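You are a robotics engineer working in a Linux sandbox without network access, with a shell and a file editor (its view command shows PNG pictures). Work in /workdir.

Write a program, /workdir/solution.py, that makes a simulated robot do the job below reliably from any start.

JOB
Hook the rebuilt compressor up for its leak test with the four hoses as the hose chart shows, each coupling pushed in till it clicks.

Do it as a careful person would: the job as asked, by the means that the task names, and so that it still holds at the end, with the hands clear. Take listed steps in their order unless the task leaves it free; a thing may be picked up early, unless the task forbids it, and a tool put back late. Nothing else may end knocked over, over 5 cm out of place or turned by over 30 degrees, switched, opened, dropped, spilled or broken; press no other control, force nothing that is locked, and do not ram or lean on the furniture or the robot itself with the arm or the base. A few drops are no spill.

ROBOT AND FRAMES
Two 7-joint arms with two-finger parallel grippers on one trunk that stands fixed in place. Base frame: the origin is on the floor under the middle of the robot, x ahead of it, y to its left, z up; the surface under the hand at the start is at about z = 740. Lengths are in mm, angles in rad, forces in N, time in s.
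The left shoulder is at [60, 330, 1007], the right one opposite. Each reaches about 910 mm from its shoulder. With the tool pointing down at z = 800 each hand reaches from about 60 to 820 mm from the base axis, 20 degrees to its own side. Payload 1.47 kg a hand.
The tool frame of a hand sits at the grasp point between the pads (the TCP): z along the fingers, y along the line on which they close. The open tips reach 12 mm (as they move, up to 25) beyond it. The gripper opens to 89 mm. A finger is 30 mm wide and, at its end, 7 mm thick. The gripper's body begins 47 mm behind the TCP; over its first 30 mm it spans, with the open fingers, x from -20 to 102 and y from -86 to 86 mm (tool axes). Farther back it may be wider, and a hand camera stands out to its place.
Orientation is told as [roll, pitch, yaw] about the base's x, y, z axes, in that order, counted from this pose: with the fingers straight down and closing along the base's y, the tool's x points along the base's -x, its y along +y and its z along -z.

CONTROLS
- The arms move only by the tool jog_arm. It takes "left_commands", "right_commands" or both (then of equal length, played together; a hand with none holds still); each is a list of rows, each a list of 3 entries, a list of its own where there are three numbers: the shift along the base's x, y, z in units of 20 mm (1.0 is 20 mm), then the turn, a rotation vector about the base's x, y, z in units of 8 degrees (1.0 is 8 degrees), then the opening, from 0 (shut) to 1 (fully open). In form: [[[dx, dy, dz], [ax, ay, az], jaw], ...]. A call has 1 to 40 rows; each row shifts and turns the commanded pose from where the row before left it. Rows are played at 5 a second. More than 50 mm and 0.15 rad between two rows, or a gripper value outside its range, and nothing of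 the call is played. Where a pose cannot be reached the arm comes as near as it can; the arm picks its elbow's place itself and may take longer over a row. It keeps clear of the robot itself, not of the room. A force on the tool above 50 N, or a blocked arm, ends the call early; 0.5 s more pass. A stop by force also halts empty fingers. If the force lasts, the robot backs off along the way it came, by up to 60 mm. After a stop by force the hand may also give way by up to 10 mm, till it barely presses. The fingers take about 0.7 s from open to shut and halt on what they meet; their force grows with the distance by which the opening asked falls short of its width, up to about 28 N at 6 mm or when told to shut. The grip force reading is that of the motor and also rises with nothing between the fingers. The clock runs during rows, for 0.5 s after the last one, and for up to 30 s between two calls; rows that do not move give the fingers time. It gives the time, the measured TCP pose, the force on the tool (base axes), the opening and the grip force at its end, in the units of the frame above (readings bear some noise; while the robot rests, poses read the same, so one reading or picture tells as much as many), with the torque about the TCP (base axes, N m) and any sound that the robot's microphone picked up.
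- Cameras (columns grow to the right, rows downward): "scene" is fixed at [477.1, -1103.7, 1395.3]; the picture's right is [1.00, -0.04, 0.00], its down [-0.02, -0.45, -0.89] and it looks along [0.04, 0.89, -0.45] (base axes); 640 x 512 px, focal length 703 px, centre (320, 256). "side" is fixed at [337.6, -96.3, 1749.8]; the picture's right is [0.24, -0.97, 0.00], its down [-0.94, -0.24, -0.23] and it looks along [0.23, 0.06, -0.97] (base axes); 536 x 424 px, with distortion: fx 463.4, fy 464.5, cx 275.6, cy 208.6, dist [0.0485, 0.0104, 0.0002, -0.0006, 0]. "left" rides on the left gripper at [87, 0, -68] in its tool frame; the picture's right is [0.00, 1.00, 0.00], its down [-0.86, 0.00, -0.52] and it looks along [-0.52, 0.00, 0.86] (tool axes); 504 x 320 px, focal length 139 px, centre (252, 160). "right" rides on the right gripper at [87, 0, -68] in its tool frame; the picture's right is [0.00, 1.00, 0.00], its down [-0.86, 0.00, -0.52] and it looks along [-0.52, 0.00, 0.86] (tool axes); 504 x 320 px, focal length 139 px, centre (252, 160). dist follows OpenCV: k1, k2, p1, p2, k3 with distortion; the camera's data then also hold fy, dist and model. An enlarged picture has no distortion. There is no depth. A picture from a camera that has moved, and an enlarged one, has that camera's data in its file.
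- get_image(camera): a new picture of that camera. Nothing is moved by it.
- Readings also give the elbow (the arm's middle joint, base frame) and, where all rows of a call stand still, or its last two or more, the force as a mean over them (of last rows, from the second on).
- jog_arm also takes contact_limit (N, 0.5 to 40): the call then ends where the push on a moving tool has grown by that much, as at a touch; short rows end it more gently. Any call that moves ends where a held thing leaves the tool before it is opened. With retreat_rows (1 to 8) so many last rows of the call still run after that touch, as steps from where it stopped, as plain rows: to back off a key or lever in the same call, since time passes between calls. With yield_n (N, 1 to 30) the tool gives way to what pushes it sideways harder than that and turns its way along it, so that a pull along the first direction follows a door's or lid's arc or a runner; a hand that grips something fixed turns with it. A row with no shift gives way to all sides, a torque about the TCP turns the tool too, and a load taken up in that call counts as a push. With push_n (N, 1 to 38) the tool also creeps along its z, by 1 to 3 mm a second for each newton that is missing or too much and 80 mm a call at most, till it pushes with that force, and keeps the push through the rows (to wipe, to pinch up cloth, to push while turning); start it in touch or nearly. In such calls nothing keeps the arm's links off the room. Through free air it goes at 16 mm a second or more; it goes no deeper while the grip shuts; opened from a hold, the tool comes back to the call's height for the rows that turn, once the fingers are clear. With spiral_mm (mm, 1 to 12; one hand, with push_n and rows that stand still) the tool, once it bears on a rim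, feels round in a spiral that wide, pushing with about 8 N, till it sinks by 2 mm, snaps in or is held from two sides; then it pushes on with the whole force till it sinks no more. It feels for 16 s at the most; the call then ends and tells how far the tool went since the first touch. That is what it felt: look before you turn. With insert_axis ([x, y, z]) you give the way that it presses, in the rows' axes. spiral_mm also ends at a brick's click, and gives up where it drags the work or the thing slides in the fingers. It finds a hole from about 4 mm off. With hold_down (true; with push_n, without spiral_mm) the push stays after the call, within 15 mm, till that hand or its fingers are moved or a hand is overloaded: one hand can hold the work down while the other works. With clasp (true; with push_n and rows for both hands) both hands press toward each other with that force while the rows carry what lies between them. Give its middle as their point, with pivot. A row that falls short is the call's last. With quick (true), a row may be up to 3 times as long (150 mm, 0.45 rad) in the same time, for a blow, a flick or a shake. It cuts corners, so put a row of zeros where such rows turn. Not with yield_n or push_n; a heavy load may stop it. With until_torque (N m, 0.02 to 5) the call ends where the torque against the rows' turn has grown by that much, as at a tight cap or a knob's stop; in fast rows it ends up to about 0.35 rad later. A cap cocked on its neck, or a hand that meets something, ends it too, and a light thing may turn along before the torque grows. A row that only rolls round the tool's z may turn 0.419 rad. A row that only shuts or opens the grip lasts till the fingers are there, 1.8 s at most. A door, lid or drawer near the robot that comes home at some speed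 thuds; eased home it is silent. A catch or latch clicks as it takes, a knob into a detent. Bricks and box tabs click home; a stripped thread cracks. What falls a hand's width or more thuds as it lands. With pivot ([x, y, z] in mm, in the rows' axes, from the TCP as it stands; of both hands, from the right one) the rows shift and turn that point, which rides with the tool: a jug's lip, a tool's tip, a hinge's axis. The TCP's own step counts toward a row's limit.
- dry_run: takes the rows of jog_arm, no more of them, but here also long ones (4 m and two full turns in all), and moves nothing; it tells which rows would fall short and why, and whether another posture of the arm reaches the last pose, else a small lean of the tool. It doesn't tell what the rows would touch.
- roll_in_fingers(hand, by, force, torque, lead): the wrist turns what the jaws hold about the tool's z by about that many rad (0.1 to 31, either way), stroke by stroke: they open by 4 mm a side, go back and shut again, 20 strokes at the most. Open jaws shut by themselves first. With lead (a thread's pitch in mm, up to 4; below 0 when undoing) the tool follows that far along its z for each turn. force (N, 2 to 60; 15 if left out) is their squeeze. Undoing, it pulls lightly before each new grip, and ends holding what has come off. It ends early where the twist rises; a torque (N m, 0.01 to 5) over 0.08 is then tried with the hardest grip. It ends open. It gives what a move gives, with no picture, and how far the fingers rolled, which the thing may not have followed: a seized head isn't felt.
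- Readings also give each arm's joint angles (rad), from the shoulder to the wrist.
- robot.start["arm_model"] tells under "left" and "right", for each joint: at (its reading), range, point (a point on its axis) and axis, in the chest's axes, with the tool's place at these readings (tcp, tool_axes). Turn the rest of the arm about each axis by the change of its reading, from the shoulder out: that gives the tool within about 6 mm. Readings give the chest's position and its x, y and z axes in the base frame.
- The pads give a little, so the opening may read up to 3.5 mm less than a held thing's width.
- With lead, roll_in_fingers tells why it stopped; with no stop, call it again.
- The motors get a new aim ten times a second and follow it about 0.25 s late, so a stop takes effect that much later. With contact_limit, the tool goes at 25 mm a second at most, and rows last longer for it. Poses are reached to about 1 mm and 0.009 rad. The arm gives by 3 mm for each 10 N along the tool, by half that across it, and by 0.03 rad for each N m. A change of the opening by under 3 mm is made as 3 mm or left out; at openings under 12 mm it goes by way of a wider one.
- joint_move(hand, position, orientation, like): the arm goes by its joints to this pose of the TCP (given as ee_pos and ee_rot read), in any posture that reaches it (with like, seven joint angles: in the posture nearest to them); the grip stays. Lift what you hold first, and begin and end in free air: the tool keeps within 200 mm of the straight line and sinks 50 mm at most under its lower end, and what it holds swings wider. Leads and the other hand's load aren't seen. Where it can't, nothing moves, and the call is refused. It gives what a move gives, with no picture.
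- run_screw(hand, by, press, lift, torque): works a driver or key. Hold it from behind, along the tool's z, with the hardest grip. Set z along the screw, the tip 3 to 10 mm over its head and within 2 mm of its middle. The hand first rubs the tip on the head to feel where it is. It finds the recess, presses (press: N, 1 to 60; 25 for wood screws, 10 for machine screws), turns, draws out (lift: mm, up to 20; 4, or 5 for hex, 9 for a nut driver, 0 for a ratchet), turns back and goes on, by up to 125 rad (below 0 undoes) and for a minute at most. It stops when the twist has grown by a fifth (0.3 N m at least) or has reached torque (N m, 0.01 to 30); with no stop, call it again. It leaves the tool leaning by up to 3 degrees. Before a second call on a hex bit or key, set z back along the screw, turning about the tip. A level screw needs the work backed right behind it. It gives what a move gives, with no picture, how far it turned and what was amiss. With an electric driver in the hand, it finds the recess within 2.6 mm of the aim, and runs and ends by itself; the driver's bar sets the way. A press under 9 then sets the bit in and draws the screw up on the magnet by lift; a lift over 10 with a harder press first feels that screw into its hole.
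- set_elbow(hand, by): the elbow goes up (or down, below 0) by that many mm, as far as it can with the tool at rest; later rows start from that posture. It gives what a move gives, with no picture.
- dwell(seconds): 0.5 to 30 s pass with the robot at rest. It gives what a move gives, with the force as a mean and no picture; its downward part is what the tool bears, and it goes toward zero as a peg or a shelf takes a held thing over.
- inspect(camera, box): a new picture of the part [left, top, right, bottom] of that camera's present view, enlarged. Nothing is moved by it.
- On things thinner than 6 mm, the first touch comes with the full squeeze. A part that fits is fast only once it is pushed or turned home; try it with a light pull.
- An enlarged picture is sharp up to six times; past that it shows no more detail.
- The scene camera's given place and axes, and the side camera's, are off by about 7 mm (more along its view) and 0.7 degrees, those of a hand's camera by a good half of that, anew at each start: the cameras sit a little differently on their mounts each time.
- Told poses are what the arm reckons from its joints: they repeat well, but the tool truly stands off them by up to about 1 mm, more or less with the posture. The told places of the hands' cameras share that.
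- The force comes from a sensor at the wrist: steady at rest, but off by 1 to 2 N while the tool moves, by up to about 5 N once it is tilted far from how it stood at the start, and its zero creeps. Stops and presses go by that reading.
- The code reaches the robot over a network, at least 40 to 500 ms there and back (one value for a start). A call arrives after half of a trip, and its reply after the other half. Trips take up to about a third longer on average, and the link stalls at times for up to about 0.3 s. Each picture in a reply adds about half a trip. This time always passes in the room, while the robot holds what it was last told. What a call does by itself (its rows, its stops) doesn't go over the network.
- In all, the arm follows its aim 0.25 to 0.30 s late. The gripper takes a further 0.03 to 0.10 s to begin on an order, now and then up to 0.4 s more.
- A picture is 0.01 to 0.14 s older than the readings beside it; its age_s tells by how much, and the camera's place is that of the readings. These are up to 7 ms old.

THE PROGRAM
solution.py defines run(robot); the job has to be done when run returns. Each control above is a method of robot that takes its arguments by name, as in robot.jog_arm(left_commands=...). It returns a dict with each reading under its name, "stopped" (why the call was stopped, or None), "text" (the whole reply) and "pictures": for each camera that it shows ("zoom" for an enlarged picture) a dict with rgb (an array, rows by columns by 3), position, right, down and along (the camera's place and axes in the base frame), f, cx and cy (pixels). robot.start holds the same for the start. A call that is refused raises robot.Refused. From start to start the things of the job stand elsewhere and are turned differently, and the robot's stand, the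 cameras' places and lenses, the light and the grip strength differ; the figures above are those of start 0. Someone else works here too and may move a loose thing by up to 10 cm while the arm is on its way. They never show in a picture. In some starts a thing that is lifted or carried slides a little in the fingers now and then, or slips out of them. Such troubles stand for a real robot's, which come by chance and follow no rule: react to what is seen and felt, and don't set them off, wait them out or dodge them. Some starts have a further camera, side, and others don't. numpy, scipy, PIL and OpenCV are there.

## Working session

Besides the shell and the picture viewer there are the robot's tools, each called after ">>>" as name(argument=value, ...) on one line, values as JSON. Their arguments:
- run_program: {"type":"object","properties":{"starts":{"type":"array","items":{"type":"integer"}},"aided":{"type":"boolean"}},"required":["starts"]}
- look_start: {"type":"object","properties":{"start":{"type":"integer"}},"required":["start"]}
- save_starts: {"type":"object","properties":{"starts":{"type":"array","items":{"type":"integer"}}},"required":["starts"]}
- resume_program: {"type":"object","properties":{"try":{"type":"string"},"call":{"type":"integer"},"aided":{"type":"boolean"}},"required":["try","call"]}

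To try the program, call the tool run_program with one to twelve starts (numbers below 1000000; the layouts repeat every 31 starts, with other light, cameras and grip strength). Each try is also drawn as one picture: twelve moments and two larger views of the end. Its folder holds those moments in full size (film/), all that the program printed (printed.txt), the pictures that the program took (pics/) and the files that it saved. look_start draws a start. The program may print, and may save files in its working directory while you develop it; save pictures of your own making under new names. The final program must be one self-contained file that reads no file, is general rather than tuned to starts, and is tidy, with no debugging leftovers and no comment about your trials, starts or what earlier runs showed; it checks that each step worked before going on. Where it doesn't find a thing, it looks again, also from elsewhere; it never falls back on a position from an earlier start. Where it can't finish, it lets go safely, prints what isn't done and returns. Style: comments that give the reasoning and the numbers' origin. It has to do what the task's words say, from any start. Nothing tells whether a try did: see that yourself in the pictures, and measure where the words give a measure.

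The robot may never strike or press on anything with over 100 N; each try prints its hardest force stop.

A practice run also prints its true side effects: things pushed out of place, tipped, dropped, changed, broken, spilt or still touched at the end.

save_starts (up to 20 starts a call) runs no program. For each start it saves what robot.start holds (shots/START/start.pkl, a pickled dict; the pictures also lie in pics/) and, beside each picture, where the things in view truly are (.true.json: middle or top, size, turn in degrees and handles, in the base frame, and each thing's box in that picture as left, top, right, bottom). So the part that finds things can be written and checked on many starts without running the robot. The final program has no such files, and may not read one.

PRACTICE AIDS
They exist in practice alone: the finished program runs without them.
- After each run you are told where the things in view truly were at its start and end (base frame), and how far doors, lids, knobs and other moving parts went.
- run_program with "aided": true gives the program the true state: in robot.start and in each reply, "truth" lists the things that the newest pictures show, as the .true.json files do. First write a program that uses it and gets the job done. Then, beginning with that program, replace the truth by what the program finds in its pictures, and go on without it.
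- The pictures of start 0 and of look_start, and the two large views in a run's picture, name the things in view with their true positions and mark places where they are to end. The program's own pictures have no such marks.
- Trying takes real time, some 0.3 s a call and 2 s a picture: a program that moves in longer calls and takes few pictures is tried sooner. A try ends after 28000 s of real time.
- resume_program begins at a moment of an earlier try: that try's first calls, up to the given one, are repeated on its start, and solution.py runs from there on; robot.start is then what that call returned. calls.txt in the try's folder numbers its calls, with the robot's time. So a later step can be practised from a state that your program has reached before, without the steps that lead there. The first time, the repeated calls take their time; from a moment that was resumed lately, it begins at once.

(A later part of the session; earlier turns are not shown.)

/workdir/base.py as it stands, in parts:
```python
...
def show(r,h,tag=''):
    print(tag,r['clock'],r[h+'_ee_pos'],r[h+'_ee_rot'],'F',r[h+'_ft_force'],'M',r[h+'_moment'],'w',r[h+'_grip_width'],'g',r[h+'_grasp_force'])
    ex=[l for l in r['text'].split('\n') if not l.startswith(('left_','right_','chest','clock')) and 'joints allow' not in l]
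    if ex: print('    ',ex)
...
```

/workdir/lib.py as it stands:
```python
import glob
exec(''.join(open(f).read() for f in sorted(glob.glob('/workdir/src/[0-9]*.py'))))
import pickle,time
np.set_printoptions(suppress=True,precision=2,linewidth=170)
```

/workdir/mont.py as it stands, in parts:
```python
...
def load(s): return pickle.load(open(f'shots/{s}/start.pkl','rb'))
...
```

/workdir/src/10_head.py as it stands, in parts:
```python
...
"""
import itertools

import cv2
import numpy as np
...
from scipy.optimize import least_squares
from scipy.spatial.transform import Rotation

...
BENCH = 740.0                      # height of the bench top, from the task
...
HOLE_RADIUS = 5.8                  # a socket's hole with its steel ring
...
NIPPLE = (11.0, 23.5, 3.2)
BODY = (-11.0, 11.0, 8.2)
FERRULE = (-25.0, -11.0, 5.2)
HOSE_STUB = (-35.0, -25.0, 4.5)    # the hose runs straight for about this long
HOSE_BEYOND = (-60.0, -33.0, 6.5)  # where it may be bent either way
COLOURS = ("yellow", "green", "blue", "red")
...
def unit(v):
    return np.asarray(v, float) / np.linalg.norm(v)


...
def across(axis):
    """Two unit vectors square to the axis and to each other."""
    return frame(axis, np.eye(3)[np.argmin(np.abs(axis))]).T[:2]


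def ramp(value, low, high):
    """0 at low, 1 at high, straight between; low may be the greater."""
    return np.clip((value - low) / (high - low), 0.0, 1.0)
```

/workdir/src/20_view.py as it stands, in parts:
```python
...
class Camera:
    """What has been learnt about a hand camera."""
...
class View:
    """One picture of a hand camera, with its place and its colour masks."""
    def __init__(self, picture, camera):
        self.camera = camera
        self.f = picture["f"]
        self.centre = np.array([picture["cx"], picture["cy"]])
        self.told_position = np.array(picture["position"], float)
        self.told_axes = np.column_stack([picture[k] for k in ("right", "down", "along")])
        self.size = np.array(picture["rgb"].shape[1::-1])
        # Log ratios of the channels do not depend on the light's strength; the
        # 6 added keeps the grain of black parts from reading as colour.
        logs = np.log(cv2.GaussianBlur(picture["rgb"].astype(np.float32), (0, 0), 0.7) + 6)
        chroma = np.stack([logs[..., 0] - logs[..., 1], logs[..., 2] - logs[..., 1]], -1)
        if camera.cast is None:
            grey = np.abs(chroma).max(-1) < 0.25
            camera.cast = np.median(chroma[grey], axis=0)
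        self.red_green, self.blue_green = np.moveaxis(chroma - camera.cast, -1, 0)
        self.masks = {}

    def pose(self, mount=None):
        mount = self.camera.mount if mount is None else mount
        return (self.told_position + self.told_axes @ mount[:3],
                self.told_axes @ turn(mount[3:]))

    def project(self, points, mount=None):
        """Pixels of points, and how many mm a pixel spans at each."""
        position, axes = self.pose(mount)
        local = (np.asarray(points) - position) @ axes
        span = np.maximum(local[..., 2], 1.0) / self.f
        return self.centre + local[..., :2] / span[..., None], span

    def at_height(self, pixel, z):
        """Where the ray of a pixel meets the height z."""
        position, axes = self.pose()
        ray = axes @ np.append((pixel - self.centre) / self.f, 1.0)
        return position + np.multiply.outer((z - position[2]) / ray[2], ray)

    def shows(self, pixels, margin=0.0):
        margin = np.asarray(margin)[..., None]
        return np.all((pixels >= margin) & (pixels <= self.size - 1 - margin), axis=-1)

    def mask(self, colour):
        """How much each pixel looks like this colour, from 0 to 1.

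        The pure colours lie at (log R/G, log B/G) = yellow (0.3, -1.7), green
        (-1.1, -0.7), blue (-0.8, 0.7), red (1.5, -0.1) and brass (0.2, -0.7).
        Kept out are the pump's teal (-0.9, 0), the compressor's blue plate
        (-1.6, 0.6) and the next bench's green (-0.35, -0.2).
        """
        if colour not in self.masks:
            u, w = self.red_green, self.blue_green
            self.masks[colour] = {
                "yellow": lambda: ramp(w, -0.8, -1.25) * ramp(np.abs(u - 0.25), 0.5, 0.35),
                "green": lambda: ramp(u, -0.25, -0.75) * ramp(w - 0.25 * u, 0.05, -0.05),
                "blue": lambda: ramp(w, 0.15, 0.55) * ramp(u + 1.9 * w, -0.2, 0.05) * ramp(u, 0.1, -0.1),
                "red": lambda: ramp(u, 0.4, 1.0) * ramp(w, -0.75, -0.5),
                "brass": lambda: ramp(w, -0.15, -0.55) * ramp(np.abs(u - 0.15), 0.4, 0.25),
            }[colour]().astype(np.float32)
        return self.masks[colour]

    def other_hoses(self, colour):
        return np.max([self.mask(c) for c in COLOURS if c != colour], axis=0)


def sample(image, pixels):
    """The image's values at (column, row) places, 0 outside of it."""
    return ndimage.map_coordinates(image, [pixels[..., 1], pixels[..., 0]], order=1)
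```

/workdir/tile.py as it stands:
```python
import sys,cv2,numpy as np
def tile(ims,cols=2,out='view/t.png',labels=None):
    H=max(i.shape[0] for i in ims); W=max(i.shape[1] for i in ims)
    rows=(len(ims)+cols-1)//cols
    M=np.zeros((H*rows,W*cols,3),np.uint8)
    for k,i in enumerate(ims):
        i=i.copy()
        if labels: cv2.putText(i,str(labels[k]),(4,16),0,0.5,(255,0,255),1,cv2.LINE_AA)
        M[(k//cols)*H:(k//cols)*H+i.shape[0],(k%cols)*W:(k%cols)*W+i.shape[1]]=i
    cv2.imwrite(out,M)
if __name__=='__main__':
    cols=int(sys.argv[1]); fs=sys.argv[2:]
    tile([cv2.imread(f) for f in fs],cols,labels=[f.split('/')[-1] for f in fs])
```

View /workdir/view/t.png

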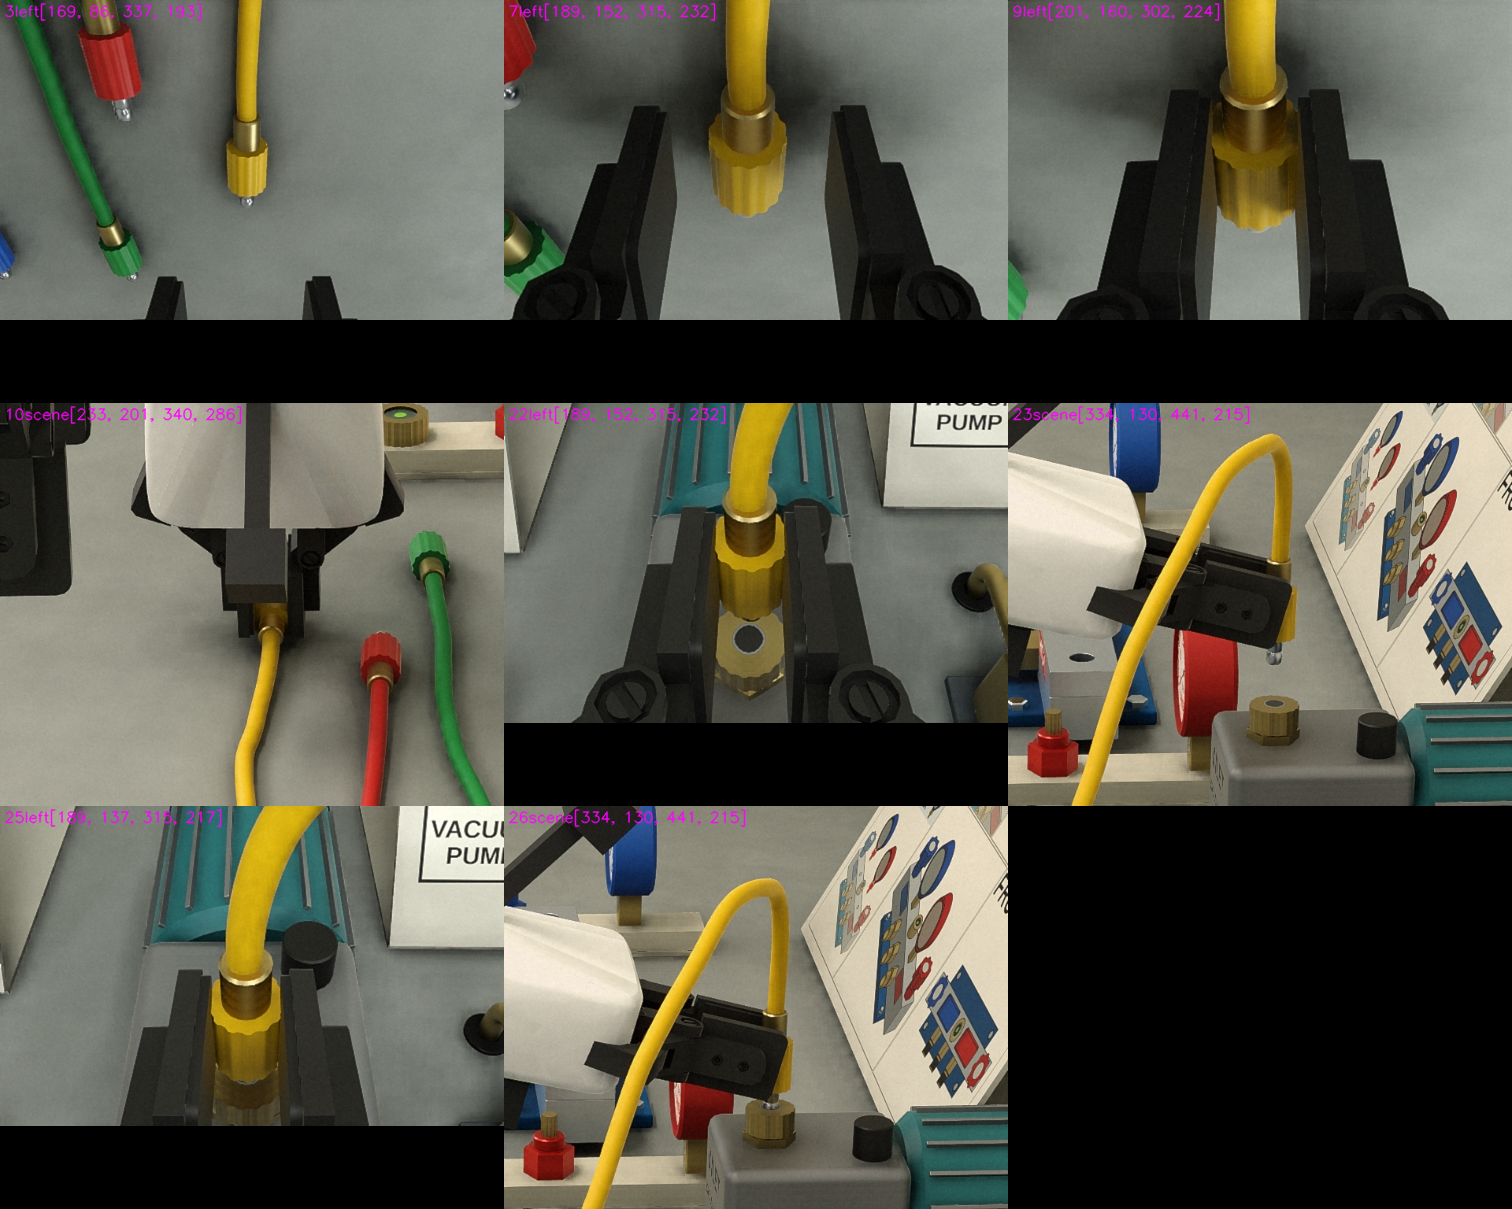

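```bash
cd /workdir
python3 - <<'E'
import re
s=open('src/10_head.py').read()
s=s.replace("import itertools\n","import itertools\nfrom collections import namedtuple\n")
s=s.replace("from scipy.spatial.transform","from scipy.spatial import ConvexHull\nfrom scipy.spatial.transform")
open('src/10_head.py','w').write(s)
s=open('src/20_view.py').read()
s=s.replace('''    def other_hoses(self, colour):''','''    def depth_in(self, colour):
        """How many pixels each pixel lies inside a patch of this colour."""
        if colour not in self.depths:
            patch = cv2.medianBlur(np.uint8(self.mask(colour) > 0.4), 3)
            self.depths[colour] = cv2.distanceTransform(patch, cv2.DIST_L2, 0)
        return self.depths[colour]

    def other_hoses(self, colour):''').replace("self.masks = {}","self.masks, self.depths = {}, {}")
open('src/20_view.py','w').write(s)
E
cat > src/40_couplings.py <<'E'

# ---------------------------------------------------------------- couplings

Coupling = namedtuple("Coupling", "colour centre axis")

RING = np.array([[np.cos(t), np.sin(t)] for t in np.arange(16) * np.pi / 8])


def cover(view, pixels, coupling, part, blur):
    """How much of each pixel a part's silhouette covers, with edges so soft (mm)."""
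    low, high, radius = part
    rim = coupling.centre + radius * RING @ across(coupling.axis)
    corners, span = view.project(np.concatenate([rim + low * coupling.axis, rim + high * coupling.axis]))
    edges = ConvexHull(corners).equations
    outside = (pixels @ edges[:, :2].T + edges[:, 2]).max(axis=1) * span.mean()
    return ramp(outside, blur, -blur)


def draw(view, pixels, coupling, blur):
    """What shows of the body, the ferrule and the hose, painted from far to near."""
    parts = [NIPPLE, BODY, FERRULE, HOSE_STUB]
    if np.dot(coupling.axis, coupling.centre - view.pose()[0]) > 0:
        parts.reverse()
    shown, free = {}, 1.0
    for part in parts:
        covered = cover(view, pixels, coupling, part, blur)
        shown[part], free = covered * free, free * (1 - covered)
    return shown[BODY], shown[FERRULE], shown[HOSE_STUB]


class Patch:
    """The pixels of one view that tell about a coupling, and their colours."""

    def __init__(self, view, coupling):
        self.view = view
        middle, self.span = view.project(coupling.centre - 8 * coupling.axis)
        step = max(1.0, 0.6 / self.span)
        offsets = np.arange(-32, 32, step * self.span) / self.span
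        pixels = middle + np.stack(np.meshgrid(offsets, offsets), -1).reshape(-1, 2)
        pixels = pixels[view.shows(pixels)]
        pixels = pixels[cover(view, pixels, coupling, (-33.0, 18.0, 13.0), 0.1) > 0]
        self.pixels = pixels
        self.colour = sample(view.mask(coupling.colour), pixels)
        self.brass = sample(view.mask("brass"), pixels)
        self.weight = ((1 - sample(view.other_hoses(coupling.colour), pixels))
                       * (1 - cover(view, pixels, coupling, HOSE_BEYOND, 1.0)))

    def misfit(self, coupling, blur):
        body, ferrule, hose = draw(self.view, self.pixels, coupling, max(blur, self.span))
        # Brass passes for yellow here and there, so the ferrule counts for less.
        return (body + hose - self.colour) * self.weight * (1 - 0.5 * ferrule)

    def match(self, coupling):
        """From 0 to 1, how well the worst of body, ferrule and hose is borne out."""
        body, ferrule, hose = draw(self.view, self.pixels, coupling, self.span)
        rest = 1 - body - ferrule - hose

        def mean(values, region):
            # A part that is out of sight counts as half seen.
            weight, prior = region * self.weight, 8 / max(self.span, 0.6) ** 2
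            return (np.sum(values * weight) + 0.5 * prior) / (np.sum(weight) + prior)

        return np.array([mean(self.colour, body), mean(self.colour, hose), mean(self.brass, ferrule), mean(self.colour, ferrule),mean(self.colour, rest)])


def moved(coupling, change):
    """The coupling shifted by change[:3] and tilted by change[3:], in mm at 25 mm."""
    return coupling._replace(centre=coupling.centre + change[:3],
                             axis=unit(coupling.axis + change[3:] @ across(coupling.axis) / 25))


def fit_coupling(views, coupling):
    """Move the model till its silhouettes lie on those in the views."""
    for blur in (2.0, 0.6):
        patches = [Patch(view, coupling) for view in views]

        def misfit(change):
            trial = moved(coupling, change)
            return np.concatenate([p.misfit(trial, blur) for p in patches] + [0.1 * change])

        change = least_squares(misfit, np.zeros(5), method="lm", diff_step=1e-3, xtol=0.01, ftol=0.003, max_nfev=60).x
        coupling = moved(coupling, change)
    return coupling, [Patch(view, coupling).match(coupling) for view in views]


def directions(count):
    """Unit vectors spread evenly over the sphere (a Fibonacci spiral)."""
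    z = np.linspace(-1, 1, count)
    angle = np.arange(count) * np.pi * (3 - np.sqrt(5))
    return np.column_stack([np.sqrt(1 - z * z) * np.cos(angle), np.sqrt(1 - z * z) * np.sin(angle), z])


def guess_coupling(views, colour, ray):
    """The likeliest coupling on a line of points, and the views that show it."""
    likeness = []
    for view in views:
        pixels, span = view.project(ray)
        radius = sample(view.depth_in(colour), pixels) * span
        likeness.append(ramp(radius, 3.5, 7.0) * ramp(radius, 13.0, 10.0) * view.shows(pixels, 8 / span))
    best = np.argmax(ndimage.gaussian_filter1d(np.sum(likeness, axis=0), 1.5))
    views = [view for view, like in zip(views, likeness) if like[best] > 0.3]
    if len(views) < 2:
        return None, []
    axes = directions(500)

    def seen(name, along):
        return sum(sample(view.mask(name), view.project(ray[best] + along * axes)[0]) for view in views)

    score = (seen(colour, -29) + seen(colour, -35) + seen("brass", -18) - 0.5 * seen(colour, -18)
             + 0.5 * (seen(colour, 7) + seen(colour, -7)) - seen(colour, 20))
    if score.max() < 1.8 * len(views):
        return None, []
    return Coupling(colour, ray[best], axes[np.argmax(score)]), views


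def find_couplings(views, colour):
    """The couplings of this colour that at least two of the views show."""
    found, tried = [], []
    for view in views:
        depth = view.depth_in(colour)
        peaks = np.argwhere((depth == ndimage.maximum_filter(depth, 9)) & (depth > 2))[:, ::-1]
        for pixel in peaks:
            ray = view.at_height(pixel, BENCH + np.arange(2.0, 260.0, 3.0))
            # Even at its farthest, on the bench, a body is thicker than a hose.
            if depth[pixel[1], pixel[0]] * view.project(ray[0])[1] < 5.8:
                continue
            guess, showing = guess_coupling(views, colour, ray)
            if guess is None or any(np.linalg.norm(guess.centre - old) < 10 for old in tried):
                continue
            tried.append(guess.centre)
            coupling, matches = fit_coupling(showing, guess)
            found.append((coupling, matches, guess))
    return found
E
cat > t_coup.py <<'E'
from lib import *
import sys
CAL=pickle.load(open('cal011.pkl','rb'))
for f in sorted(glob.glob('runs/011_start*/views.pkl')):
    if len(sys.argv)>1 and f.split('start')[1].split('/')[0] not in sys.argv[1:]: continue
    D=pickle.load(open(f,'rb'))
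    cams={'left':Camera(),'right':Camera()}
    for h in cams: cams[h].mount=CAL[f][1][h]
    V=[View(v['pic'],cams[v['hand']]) for v in D['views'] if v['tag']=='survey']
    print(f)
    for col in COLOURS:
        t=time.time(); F=find_couplings(V,col); dt=time.time()-t
        T=[np.array(t['centre']) for t in D['truth'] if t['name']==col+' coupling']
        hit=set()
        for c,m,g in F:
            d=[np.linalg.norm(c.centre-x) for x in T]; i=int(np.argmin(d))
            if d[i]<8: hit.add(i)
            print('  ',col,'OK ' if d[i]<8 else 'BAD',(c.centre-T[i] if d[i]<8 else c.centre).round(1),c.axis.round(2),'g%.0f'%np.linalg.norm(g.centre-c.centre),len(m),np.min(m,0)[:3],np.max(m,0)[3:])
        for i,x in enumerate(T):
            if i not in hit: print('  ',col,'MISSED',x)
        if dt>2: print('   t',dt)
E
python3 t_coup.py 0 1 6 29
```

```text
runs/011_start0/views.pkl
   yellow OK  [-0. -0. -3.] [0.1  0.98 0.18] g0 3 [0.5  0.17 0.68] [0.16 0.01]
   yellow OK  [-0.6 -2.2 -4.1] [-0.02  0.96 -0.27] g13 2 [0.62 0.35 0.68] [0.05 0.02]
   yellow OK  [-0.5  2.2  0.5] [-0.1  -0.99 -0.07] g6 2 [0.55 0.32 0.43] [0.05 0.01]
   green OK  [-0.8 -0.3 -1. ] [-0.05  0.99 -0.1 ] g4 2 [0.82 0.51 0.45] [0.04 0.04]
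   green OK  [-0.7 -0.2  0.4] [ 0.04 -1.    0.04] g3 3 [0.82 0.24 0.44] [0.05 0.05]
   blue OK  [-0.4  0.  -0.1] [0.08 1.   0.02] g1 2 [0.9  0.66 0.34] [0.05 0.06]
   blue BAD [ 661.4 -306.2  745.8] [0.12 0.99 0.04] g4 2 [0.63 0.31 0.02] [0.35 0.18]
   blue OK  [-1.2 -0.1  1.7] [-0.09 -1.    0.01] g7 2 [0.88 0.59 0.22] [0.04 0.07]
   blue BAD [ 670.3 -363.7  749.2] [ 0.11 -0.81 -0.57] g4 2 [0.61 0.37 0.03] [0.55 0.24]
   red BAD [584.4 425.5 763.9] [-0.19 -0.16 -0.97] g6 2 [0.88 0.5  0.4 ] [0.31 0.2 ]
   red OK  [-0.5  0.2 -0.4] [ 0.04  1.   -0.  ] g7 3 [0.76 0.5  0.33] [0.08 0.05]
   red OK  [-1.4  0.1  2.2] [-0.06 -1.   -0.  ] g7 2 [0.79 0.61 0.46] [0.05 0.05]
runs/011_start1/views.pkl
   yellow OK  [ 0.4 -1.2 -0.6] [-0.06  1.   -0.07] g4 2 [0.67 0.47 0.58] [0.07 0.02]
   yellow OK  [1.3 1.5 0.3] [-0.38 -0.92 -0.12] g3 3 [0.59 0.36 0.66] [0.09 0.02]
   green OK  [0.3 0.3 0.4] [-0.07  1.   -0.06] g9 2 [0.86 0.61 0.54] [0.04 0.04]
   green OK  [-0.2  0.7  1.9] [ 0.04 -1.    0.02] g7 2 [0.85 0.48 0.48] [0.04 0.05]
   blue OK  [0.2 0.7 2.1] [-0.03  1.    0.01] g1 3 [0.88 0.51 0.36] [0.07 0.07]
   blue BAD [ 673.6 -250.5  770.1] [ 0.46  0.83 -0.3 ] g11 2 [0.32 0.44 0.02] [0.33 0.26]
   blue BAD [ 663.1 -304.   747.5] [-0.11  0.93 -0.35] g5 2 [0.66 0.51 0.02] [0.66 0.25]
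   blue BAD [ 664.3 -305.9  742.8] [-0.1   0.9  -0.42] g3 2 [0.67 0.54 0.02] [0.66 0.26]
   blue OK  [-0.6  0.3  1.6] [-0.01 -1.    0.1 ] g8 2 [0.88 0.7  0.33] [0.05 0.09]
   blue BAD [ 671.6 -363.1  744.4] [ 0.05 -0.95 -0.31] g14 2 [0.79 0.57 0.02] [0.71 0.33]
   red BAD [584.9 425.7 764. ] [-0.2  -0.2  -0.96] g5 2 [0.88 0.5  0.28] [0.36 0.24]
   red OK  [0.1 0.4 1.6] [ 0.07  1.   -0.01] g2 3 [0.83 0.47 0.49] [0.09 0.06]
   red OK  [-0.1  0.6  0.9] [-0.1  -0.99 -0.01] g12 2 [0.82 0.68 0.46] [0.07 0.06]
   red OK  [-0.1  0.5  0.8] [-0.1  -0.99 -0.01] g3 2 [0.82 0.68 0.46] [0.07 0.06]
runs/011_start29/views.pkl
   yellow OK  [ 0.8 -2.1 -3.4] [ 0.18  0.97 -0.17] g3 2 [0.58 0.33 0.58] [0.04 0.02]
   yellow MISSED [ 379. -213.  748.]
   green OK  [ 1.   0.2 -0.5] [-0.55  0.65 -0.52] g6 2 [0.79 0.52 0.46] [0.04 0.05]
   green OK  [ 0.7  0.1 -1.1] [-0.57  0.64 -0.52] g7 2 [0.8  0.53 0.53] [0.06 0.05]
   green MISSED [ 766. -446.  842.]
   blue OK  [ 0.8 -0.4  1. ] [-0.07  1.    0.04] g5 3 [0.86 0.4  0.27] [0.06 0.07]
   blue BAD [ 663.2 -358.1  748.1] [ 0.31  0.8  -0.52] g4 2 [0.55 0.23 0.02] [0.25 0.13]
   blue OK  [ 0.9 -0.7  0.5] [-0.54 -0.84 -0.02] g6 2 [0.82 0.63 0.29] [0.04 0.06]
   red OK  [ 1.1 -0.4  0.3] [ 0.05  1.   -0.05] g3 3 [0.79 0.35 0.33] [0.07 0.05]
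   red BAD [498.4 471.8 748.4] [ 0.02 -0.67  0.74] g9 2 [0.63 0.5  0.42] [0.5  0.43]
   red BAD [492.  474.2 743.9] [ 0.87 -0.48  0.09] g5 2 [0.62 0.16 0.03] [0.63 0.2 ]
   red MISSED [ 562. -418.  748.]
runs/011_start6/views.pkl
   yellow OK  [ 0.1 -1.  -3.2] [ 0.1   0.99 -0.12] g2 2 [0.66 0.48 0.62] [0.06 0.02]
   yellow OK  [ 0.7  0.6 -4.7] [-0.03 -0.97 -0.22] g5 2 [0.68 0.46 0.68] [0.08 0.03]
   green OK  [ 0.   0.7 -0.2] [ 0.19  0.98 -0.02] g6 2 [0.83 0.62 0.5 ] [0.05 0.05]
   green OK  [ 0.8 -1.  -1.9] [-0.07 -1.   -0.01] g2 3 [0.84 0.32 0.5 ] [0.05 0.05]
   blue OK  [-0.7  0.9 -0.3] [0.43 0.78 0.44] g2 2 [0.96 0.55 0.44] [0.07 0.09]
   blue BAD [639.1 154.4 771.6] [-0.23 -0.78 -0.58] g9 2 [0.42 0.84 0.02] [0.76 0.1 ]
   blue BAD [649.5 186.4 788.7] [0.31 0.85 0.43] g8 2 [0.54 0.47 0.03] [0.81 0.14]
   blue BAD [648.4 182.5 785.4] [0.34 0.87 0.35] g14 2 [0.54 0.46 0.02] [0.8  0.13]
   blue BAD [ 674.9 -253.   770.2] [ 0.48  0.81 -0.34] g14 2 [0.24 0.37 0.02] [0.28 0.19]
   blue BAD [ 663.3 -307.6  747. ] [ 0.23  0.93 -0.28] g3 2 [0.68 0.34 0.02] [0.31 0.17]
   blue OK  [ 1.1 -1.1 -0.9] [-0.14 -0.99  0.01] g7 2 [0.91 0.6  0.36] [0.06 0.07]
   blue BAD [ 671.1 -365.6  742.3] [ 0.5  -0.85 -0.18] g3 2 [0.73 0.4  0.02] [0.31 0.36]
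   red BAD [585.  424.9 764.1] [ 0.02 -0.28 -0.96] g6 2 [0.89 0.5  0.25] [0.41 0.24]
   red BAD [585.4 425.7 761.2] [-0.9  -0.37 -0.22] g6 2 [0.73 0.04 0.02] [0.05 0.18]
   red OK  [ 0.7  0.1 -1. ] [ 0.29  0.96 -0.  ] g4 3 [0.88 0.42 0.46] [0.09 0.07]
   red OK  [ 1.  -1.3 -3.1] [-0.13 -0.99 -0.  ] g10 2 [0.84 0.64 0.5 ] [0.08 0.06]
   red OK  [ 1.  -1.3 -3.1] [-0.13 -0.99 -0.01] g4 2 [0.85 0.64 0.5 ] [0.08 0.06]
```

```bash
cd /workdir && cat > dbg.py <<'E'
from lib import *
from tile import tile
def overlay(view,c,size=168,half=42):
    mid,span=view.project(c.centre-8*c.axis); k=size/(2*half/span)
    M=np.array([[k,0,size/2-k*mid[0]],[0,k,size/2-k*mid[1]]])
    im=cv2.warpAffine(view.rgb[...,::-1],M,(size,size),flags=cv2.INTER_CUBIC)
    m=cv2.warpAffine(np.dstack([view.other_hoses(c.colour),view.mask(c.colour),view.mask('brass')*0.6]),M,(size,size))
    m=(m*255).astype(np.uint8)
    for part in (NIPPLE,BODY,FERRULE,HOSE_STUB):
        low,high,r=part
        rim=c.centre+r*RING@across(c.axis)
        P=view.project(np.concatenate([rim+low*c.axis,rim+high*c.axis]))[0]*k+M[:,2]
        h=cv2.convexHull((P*16).astype(np.int32))
        cv2.polylines(m,[h],True,(255,255,255),1,cv2.LINE_AA,4)
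    return [im,m]
_init=View.__init__
def init(self,p,c): _init(self,p,c); self.rgb=p['rgb']
View.__init__=init
E
cat > t_zoom.py <<'E'
from dbg import *
import sys
CAL=pickle.load(open('cal011.pkl','rb'))
ims=[]
for s in sys.argv[1:]:
    f='runs/011_start%s/views.pkl'%s
    D=pickle.load(open(f,'rb'))
    cams={'left':Camera(),'right':Camera()}
    for h in cams: cams[h].mount=CAL[f][1][h]
    V=[View(v['pic'],cams[v['hand']]) for v in D['views'] if v['tag']=='survey']
    for col in COLOURS:
        F=find_couplings(V,col)
        for t in D['truth']:
            if t['name']!=col+' coupling': continue
            g=[c for c,m,g in F if np.linalg.norm(c.centre-t['centre'])<8]
            if not g: continue
            Z=[View(v['pic'],cams[v['hand']]) for v in D['views'] if v['tag']=='zoom' and v['thing']['centre']==t['centre']]
            Z=[z for z in Z if z.shows(z.project(g[0].centre)[0],20)]
            if len(Z)<2: continue
            c,m=fit_coupling(Z,g[0])
            print(col,(c.centre-t['centre']),c.axis,np.array(m).ravel())
            for z in Z: ims+=overlay(z,c)
tile(ims[:56],8)
E
python3 t_zoom.py 1 29
```

```text
yellow [0.31 0.3  1.21] [-0.37 -0.93 -0.05] [0.81 0.66 0.76 0.08 0.02 0.9  0.69 0.78 0.05 0.02]
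yellow [-0.1  -0.68  0.53] [-0.05  1.   -0.04] [0.86 0.7  0.76 0.07 0.03 0.81 0.74 0.81 0.06 0.02]
green [-0.26  0.1   1.7 ] [ 0.05 -1.    0.02] [0.93 0.69 0.64 0.04 0.05 0.96 0.79 0.72 0.03 0.05]
green [0.09 0.36 1.31] [-0.07  1.    0.01] [0.93 0.72 0.72 0.04 0.04 0.95 0.77 0.78 0.03 0.04]
blue [-0.02  0.48  1.6 ] [-0.03  1.   -0.01] [0.97 0.67 0.63 0.06 0.06 0.98 0.79 0.71 0.04 0.06]
blue [-0.58 -0.3   1.09] [-0.   -1.    0.07] [0.98 0.79 0.59 0.05 0.07 0.94 0.85 0.62 0.03 0.05]
red [-0.32  0.28  1.82] [ 0.07  1.   -0.01] [0.96 0.63 0.69 0.08 0.04 0.97 0.81 0.73 0.06 0.06]
red [-0.44 -0.15  1.28] [-0.1  -1.    0.01] [0.97 0.82 0.65 0.05 0.06 0.95 0.81 0.69 0.04 0.04]
yellow [ 0.38 -1.08 -1.93] [ 0.18  0.98 -0.09] [0.82 0.64 0.69 0.05 0.02 0.74 0.65 0.71 0.05 0.02]
green [ 0.13 -0.16 -0.49] [-0.58  0.63 -0.51] [0.92 0.75 0.68 0.04 0.04 0.93 0.74 0.7  0.03 0.05]
blue [ 0.74 -0.8   0.13] [-0.07  1.    0.01] [0.96 0.67 0.56 0.05 0.05 0.96 0.81 0.62 0.04 0.06]
blue [ 0.54 -1.2   0.93] [-0.53 -0.85 -0.02] [0.95 0.78 0.55 0.04 0.05 0.93 0.77 0.57 0.03 0.04]
red [ 0.86 -0.57  0.05] [ 0.05  1.   -0.02] [0.93 0.45 0.55 0.06 0.04 0.93 0.79 0.58 0.05 0.05]
```

View /workdir/view/t.png

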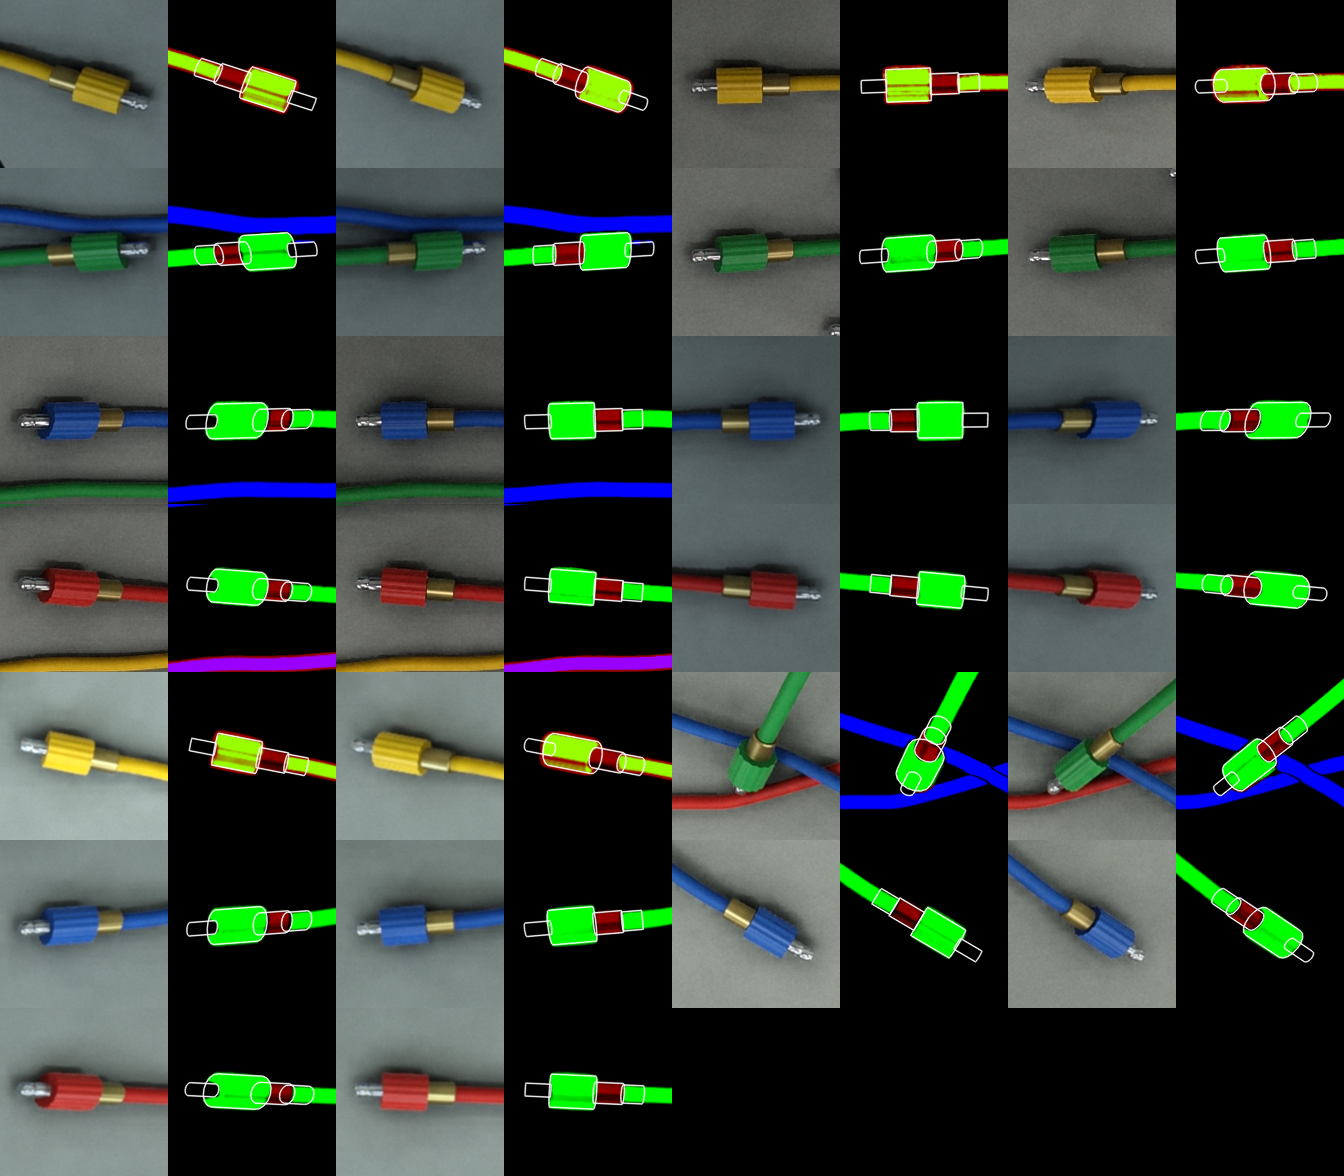

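```bash
cd /workdir && cat > t_col.py <<'E'
from dbg import *
CAL=pickle.load(open('cal011.pkl','rb'))
for f in sorted(glob.glob('runs/011_start*/views.pkl')):
    D=pickle.load(open(f,'rb'))
    cams={'left':Camera(),'right':Camera()}
    for h in cams: cams[h].mount=CAL[f][1][h]
    V=[View(v['pic'],cams[v['hand']]) for v in D['views'] if v['tag']=='survey']
    col='yellow'
    F=find_couplings(V,col)
    for t in D['truth']:
        if t['name']!=col+' coupling': continue
        g=[c for c,m,g in F if np.linalg.norm(c.centre-t['centre'])<8]
        if not g: continue
        Z=[View(v['pic'],cams[v['hand']]) for v in D['views'] if v['tag']=='zoom' and v['thing']['centre']==t['centre']]
        Z=[z for z in Z if z.shows(z.project(g[0].centre)[0],20)]
        if len(Z)<2: continue
        c,m=fit_coupling(Z,g[0])
        z=Z[0]; P=Patch(z,c); b,fe,h=draw(z,P.pixels,c,1.0)
        w=sample(z.blue_green,P.pixels); u=sample(z.red_green,P.pixels)
        print(f[14:16],'body w',np.percentile(w[b>.99],[5,50,80,95]),'u',np.percentile(u[b>.99],[5,95]),'ferr w',np.percentile(w[fe>.99],[5,20,50,95]),'u',np.percentile(u[fe>.99],[5,95]))
E
python3 t_col.py
```

```text
0/ body w [-1.83 -1.38 -1.09 -1.01] u [0.21 0.3 ] ferr w [-0.59 -0.54 -0.47 -0.22] u [0.1  0.23]
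0/ body w [-1.93 -1.37 -1.09 -1.03] u [0.2  0.27] ferr w [-0.59 -0.56 -0.53 -0.31] u [0.12 0.26]
1/ body w [-1.94 -1.36 -1.13 -1.  ] u [0.23 0.31] ferr w [-0.68 -0.56 -0.54 -0.3 ] u [0.14 0.26]
1/ body w [-2.08 -1.49 -1.17 -1.03] u [0.23 0.31] ferr w [-0.61 -0.58 -0.53 -0.27] u [0.11 0.22]
10 body w [-1.86 -1.42 -1.01 -0.91] u [0.18 0.25] ferr w [-0.64 -0.58 -0.5  -0.29] u [0.02 0.17]
14 body w [-1.68 -1.26 -0.94 -0.84] u [0.2  0.25] ferr w [-0.69 -0.52 -0.46 -0.21] u [0.11 0.19]
14 body w [-1.69 -1.19 -1.06 -0.84] u [0.21 0.25] ferr w [-0.54 -0.51 -0.46 -0.2 ] u [0.11 0.18]
2/ body w [-2.1  -1.57 -1.27 -1.11] u [0.21 0.29] ferr w [-0.73 -0.56 -0.52 -0.24] u [0.04 0.2 ]
27 body w [-1.77 -1.28 -0.94 -0.79] u [0.11 0.25] ferr w [-0.53 -0.52 -0.45 -0.15] u [0.08 0.18]
27 body w [-1.81 -1.33 -1.02 -0.86] u [0.2  0.26] ferr w [-0.54 -0.52 -0.48 -0.16] u [0.09 0.18]
29 body w [-1.67 -1.35 -1.12 -1.06] u [0.16 0.26] ferr w [-0.6  -0.53 -0.46 -0.27] u [0.1  0.19]
3/ body w [-1.86 -1.4  -1.25 -1.09] u [0.22 0.27] ferr w [-0.57 -0.54 -0.43 -0.32] u [0.13 0.19]
3/ body w [-1.78 -1.35 -1.14 -1.09] u [0.22 0.29] ferr w [-0.59 -0.56 -0.5  -0.32] u [0.14 0.26]
4/ body w [-1.89 -1.44 -1.09 -0.93] u [0.2  0.28] ferr w [-0.61 -0.53 -0.48 -0.23] u [0.08 0.21]
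4/ body w [-1.83 -1.44 -1.2  -1.09] u [0.2  0.27] ferr w [-0.6  -0.55 -0.51 -0.26] u [0.06 0.19]
6/ body w [-1.92 -1.43 -1.05 -0.91] u [0.2  0.27] ferr w [-0.6  -0.53 -0.49 -0.22] u [0.04 0.21]
6/ body w [-1.85 -1.48 -1.18 -1.07] u [0.2  0.27] ferr w [-0.57 -0.54 -0.51 -0.23] u [0.07 0.19]
7/ body w [-2.1  -1.54 -1.25 -1.13] u [0.2  0.39] ferr w [-0.61 -0.57 -0.55 -0.33] u [0.11 0.38]
7/ body w [-1.95 -1.53 -1.25 -1.17] u [0.21 0.28] ferr w [-0.59 -0.56 -0.48 -0.33] u [0.13 0.21]
8/ body w [-2.   -1.5  -1.13 -0.96] u [0.2 0.3] ferr w [-0.69 -0.57 -0.54 -0.25] u [0.1  0.25]
```

```bash
cd /workdir && python3 - <<'E'
s=open('src/20_view.py').read()
s=s.replace("ramp(w, -0.8, -1.25) * ramp(np.abs(u - 0.25), 0.5, 0.35)","ramp(w, -0.55, -0.92) * ramp(np.abs(u - 0.25), 0.5, 0.35)")
open('src/20_view.py','w').write(s)
s=open('src/40_couplings.py').read()
a=s.index("    def misfit(self, coupling, blur):"); b=s.index("def directions")
s=s[:a]+'''    def misfit(self, coupling, blur):
        body, _, hose = draw(self.view, self.pixels, coupling, max(blur, self.span))
        return (body + hose - self.colour) * self.weight

    def doubt(self, coupling):
        """The share of the coupling's area that the picture contradicts."""
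        body, ferrule, _ = draw(self.view, self.pixels, coupling, self.span)
        wrong = np.sum(self.misfit(coupling, 0.0) ** 2)
        # The ferrule glints, so to be half brass is all that is asked of it.
        wrong += 2 * max(0.0, np.sum(ferrule * self.weight * (0.5 - self.brass)))
        return wrong / max(np.sum(body * self.weight), 1.0)


def moved(coupling, change):
    """The coupling shifted by change[:3] and its axis bent by change[3:] / 25 mm."""
    return coupling._replace(centre=coupling.centre + change[:3],
                             axis=unit(coupling.axis + change[3:] / 25))


def fit_coupling(views, guess, stiffness=0.05 * np.eye(6)):
    """Move the model till its silhouettes lie on those in the views (Gauss-Newton).

    The stiffness holds it to the guess.  Returns it, with the doubt in each view.
    """
    change = np.zeros(6)
    for blur in (2.5, 0.6):
        patches = [Patch(view, moved(guess, change)) for view in views]

        def misfit(trial):
            return np.concatenate([patch.misfit(moved(guess, trial), blur) for patch in patches]
                                  + [stiffness @ trial])

        for _ in range(5):
            now = misfit(change)
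            slopes = np.column_stack([(misfit(change + 0.2 * e) - now) / 0.2 for e in np.eye(6)])
            # The damping keeps a step from running off where the views tell little.
            step = -np.linalg.solve(slopes.T @ slopes + 0.5 * np.eye(6), slopes.T @ now)
            change += step
            if np.abs(step).max() < 0.15:
                break
    coupling = moved(guess, change)
    return coupling, np.array([Patch(view, coupling).doubt(coupling) for view in views])


'''+s[b:]
open('src/40_couplings.py','w').write(s)
s=open('t_coup.py').read()
s=s.replace("len(m),np.min(m,0)[:3],np.max(m,0)[3:])","np.sort(m))").replace("            print('  ',col,'OK '","            if (d[i]<8 and (np.sort(m)[1]>0.15 or d[i]>3)) or (d[i]>=8 and np.sort(m)[1]<0.7): print('  ',col,'OK '")
open('t_coup.py','w').write(s)
E
time python3 t_coup.py
```

```text
runs/011_start0/views.pkl
   yellow OK  [-0.2  2.   2.5] [-0.1  -0.99 -0.05] g7 [0.08 0.17]
   yellow OK  [-0.2  1.9  2.3] [-0.1  -0.99 -0.06] g4 [0.08 0.17]
   blue OK  [-0.4  0.1 -0.1] [0.08 1.   0.03] g1 [0.12 0.17]
   blue OK  [-1.2 -0.2  1.8] [-0.08 -1.    0.02] g7 [0.16 0.25]
   red BAD [584.7 425.5 764. ] [-0.14 -0.19 -0.97] g6 [0.22 0.29]
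runs/011_start1/views.pkl
   blue OK  [-0.4  0.3  1.7] [ 0.  -1.   0.1] g7 [0.14 0.21]
   red BAD [585.5 425.8 764.6] [-0.1  -0.25 -0.96] g6 [0.27 0.3 ]
runs/011_start10/views.pkl
   green OK  [0.5 0.8 0.7] [ 0.02  1.   -0.03] g5 [0.12 0.15]
   blue OK  [0.6 0.7 0.7] [ 0.04 -1.    0.07] g8 [0.14 0.23]
   red BAD [584.7 424.8 763.5] [-0.3  -0.71  0.64] g4 [0.5  0.64]
runs/011_start14/views.pkl
   blue OK  [-0.1 -0.3  2.1] [0.17 0.98 0.07] g3 [0.18 0.2  0.27]
   blue OK  [ 0.8 -0.2  0.2] [-0.15 -0.98  0.1 ] g8 [0.21 0.29]
   blue BAD [ 664.2 -351.3  747.2] [-0.21  0.67  0.71] g5 [0.54 0.68]
   red OK  [ 1.4  0.7 -0.7] [ 0.11 -0.99 -0.05] g7 [0.07 0.24]
runs/011_start2/views.pkl
   yellow MISSED [556. 462. 748.]
runs/011_start27/views.pkl
   blue OK  [-1.4  1.   1.3] [-0.06  1.   -0.01] g8 [0.11 0.16]
   blue OK  [-0.5 -0.2  1.6] [-0.01 -1.    0.04] g8 [0.15 0.26]
runs/011_start29/views.pkl
   yellow MISSED [ 379. -213.  748.]
   green OK  [1.2 0.5 0. ] [-0.55  0.66 -0.51] g6 [0.1  0.15]
   green MISSED [ 766. -446.  842.]
   blue OK  [ 0.8 -0.3  1. ] [-0.07  1.    0.05] g5 [0.15 0.18 0.22]
   blue OK  [ 1.1 -0.6  0.9] [-0.53 -0.85 -0.01] g6 [0.21 0.22]
   red MISSED [ 562. -418.  748.]
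runs/011_start3/views.pkl
   green MISSED [368.  86. 748.]
   blue OK  [-0.8 -0.2  2.5] [0.06 1.   0.01] g4 [0.18 0.21]
   blue OK  [ 0.4 -1.1  1.3] [-0.11 -0.99  0.03] g8 [0.15 0.18]
runs/011_start4/views.pkl
   yellow OK  [2.  0.  2.9] [ 0.03 -0.95  0.32] g4 [0.05 0.08]
   blue OK  [ 0.6  0.8 -0.1] [0. 1. 0.] g3 [0.13 0.15]
   blue OK  [ 0.  -0.1  0.9] [-0.07 -1.    0.07] g5 [0.13 0.25]
   blue BAD [611.  182.2 750.6] [ 0.15 -0.85  0.5 ] g8 [0.56 0.68 0.88]
runs/011_start6/views.pkl
   red BAD [585.2 424.8 765.1] [ 0.02 -0.28 -0.96] g6 [0.3 0.4]
   red BAD [584.1 425.3 762. ] [-0.66 -0.5   0.56] g5 [0.41 0.53]
   red OK  [ 1.2 -1.3 -2.5] [-0.12 -0.99  0.02] g10 [0.03 0.04]
   red OK  [ 1.1 -1.3 -2.9] [-0.13 -0.99  0.  ] g5 [0.03 0.04]
runs/011_start7/views.pkl
   blue OK  [-0.7 -0.2  1.7] [-0.36  0.93  0.05] g7 [0.14 0.17]
runs/011_start8/views.pkl
   yellow MISSED [541. 460. 748.]
   green OK  [1.  0.  3.4] [0.08 0.99 0.13] g3 [0.03 0.05]
   blue OK  [-2.1 -2.6  1.7] [-0.02 -1.    0.05] g4 [0.12 0.25]
   blue BAD [ 706.6 -206.5  750.8] [-0.76  0.08  0.65] g1 [0.38 0.48]
real	0m14.421s
user	0m14.561s
sys	0m0.172s
```

```bash
cd /workdir && ls shots/0 shots/0/pics | head -30; python3 - <<'E'
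import json,glob
seen=set()
for f in glob.glob('shots/0/pics/*.true.json'):
    T=json.load(open(f))
    T=T if isinstance(T,list) else T.get('things',T)
    for t in T:
        k=(t['name'],str(t.get('centre')))
        if k in seen or 'coupling' in t['name'] or 'hose' in t['name'].split()[-1]: continue
        seen.add(k); print({a:b for a,b in t.items() if a not in('box',)})
import pickle
m=pickle.load(open('shots/0/start.pkl','rb'))['arm_model']['left']; print(m['range'])
E
```

```text
shots/0:
pics
start.pkl

shots/0/pics:
000_left.json
000_left.png
000_left.true.json
000_right.json
000_right.png
000_right.true.json
000_scene.json
000_scene.png
000_scene.true.json
000_side.json
000_side.png
000_side.true.json
{'name': 'sight glass', 'centre': [525.0, 425.0, 758.0], 'size': [28.0, 28.0, 22.0], 'yaw': -90.0, 'tilt': 0, 'foot_top_z': [747.0, 769.0]}
{'name': 'high-side valve', 'centre': [585.0, 425.0, 766.0], 'size': [22.0, 25.0, 42.0], 'yaw': -90.0, 'tilt': 0, 'foot_top_z': [745.0, 787.0]}
{'name': 'high-side gauge', 'centre': [660.0, 425.0, 792.0], 'size': [63.0, 26.0, 92.0], 'yaw': -90.0, 'tilt': 0, 'foot_top_z': [746.0, 837.0]}
{'name': 'high-side handwheel', 'centre': [490.0, 535.0, 748.0], 'size': [38.0, 38.0, 16.0], 'yaw': 90.0, 'tilt': 0, 'foot_top_z': [740.0, 756.0]}
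[[-3.05433, 3.05433], [-2.02458, 2.05949], [-3.05433, 3.05433], [-0.05236, 3.15905], [-3.05433, 3.05433], [-1.65806, 3.10669], [-3.05433, 3.05433]]
```

```bash
cd /workdir && cat > t_box.py <<'E'
from dbg import *
CAL=pickle.load(open('cal011.pkl','rb'))
f='runs/011_start6/views.pkl'
D=pickle.load(open(f,'rb')); S=CAL[f][0]
cams={'left':Camera(),'right':Camera()}
for h in cams: cams[h].mount=CAL[f][1][h]
V=[View(v['pic'],cams[v['hand']]) for v in D['views'] if v['tag']!='zoom']
UNITS=[("INLET",(-38,185),(-50,50),10),("INLET",(-27,65),(-40,40),91),("INLET",(65,190),(-45,45),115),
("N2",(-25,25),(-25,25),6),("N2",(-16,16),(-16,16),58),("N2",(16,85),(-6,6),45),
("GAS",(-30,85),(-176,26),38),("GAS",(45,85),(-176,26),115),
("S",(-50,150),(-104,56),10),("S",(-32,100),(-84,36),132)]
ims=[]
for v in V:
    im=v.rgb[...,::-1].copy()
    for n,x,y,h in UNITS:
        P=np.array([[S[n][0]+a,S[n][1]+b,c] for a in x for b in y for c in (740,740+h)])
        px,sp=v.project(P)
        if sp.min()*v.f<30: continue
        for i in range(8):
            for k in (1,2,4):
                if not i&k: cv2.line(im,tuple((px[i]*4).astype(int)),tuple((px[i|k]*4).astype(int)),(255,0,255),1,cv2.LINE_AA,2)
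    ims.append(im)
tile(ims,3)
E
python3 t_box.py
```

```text
(no output)
```

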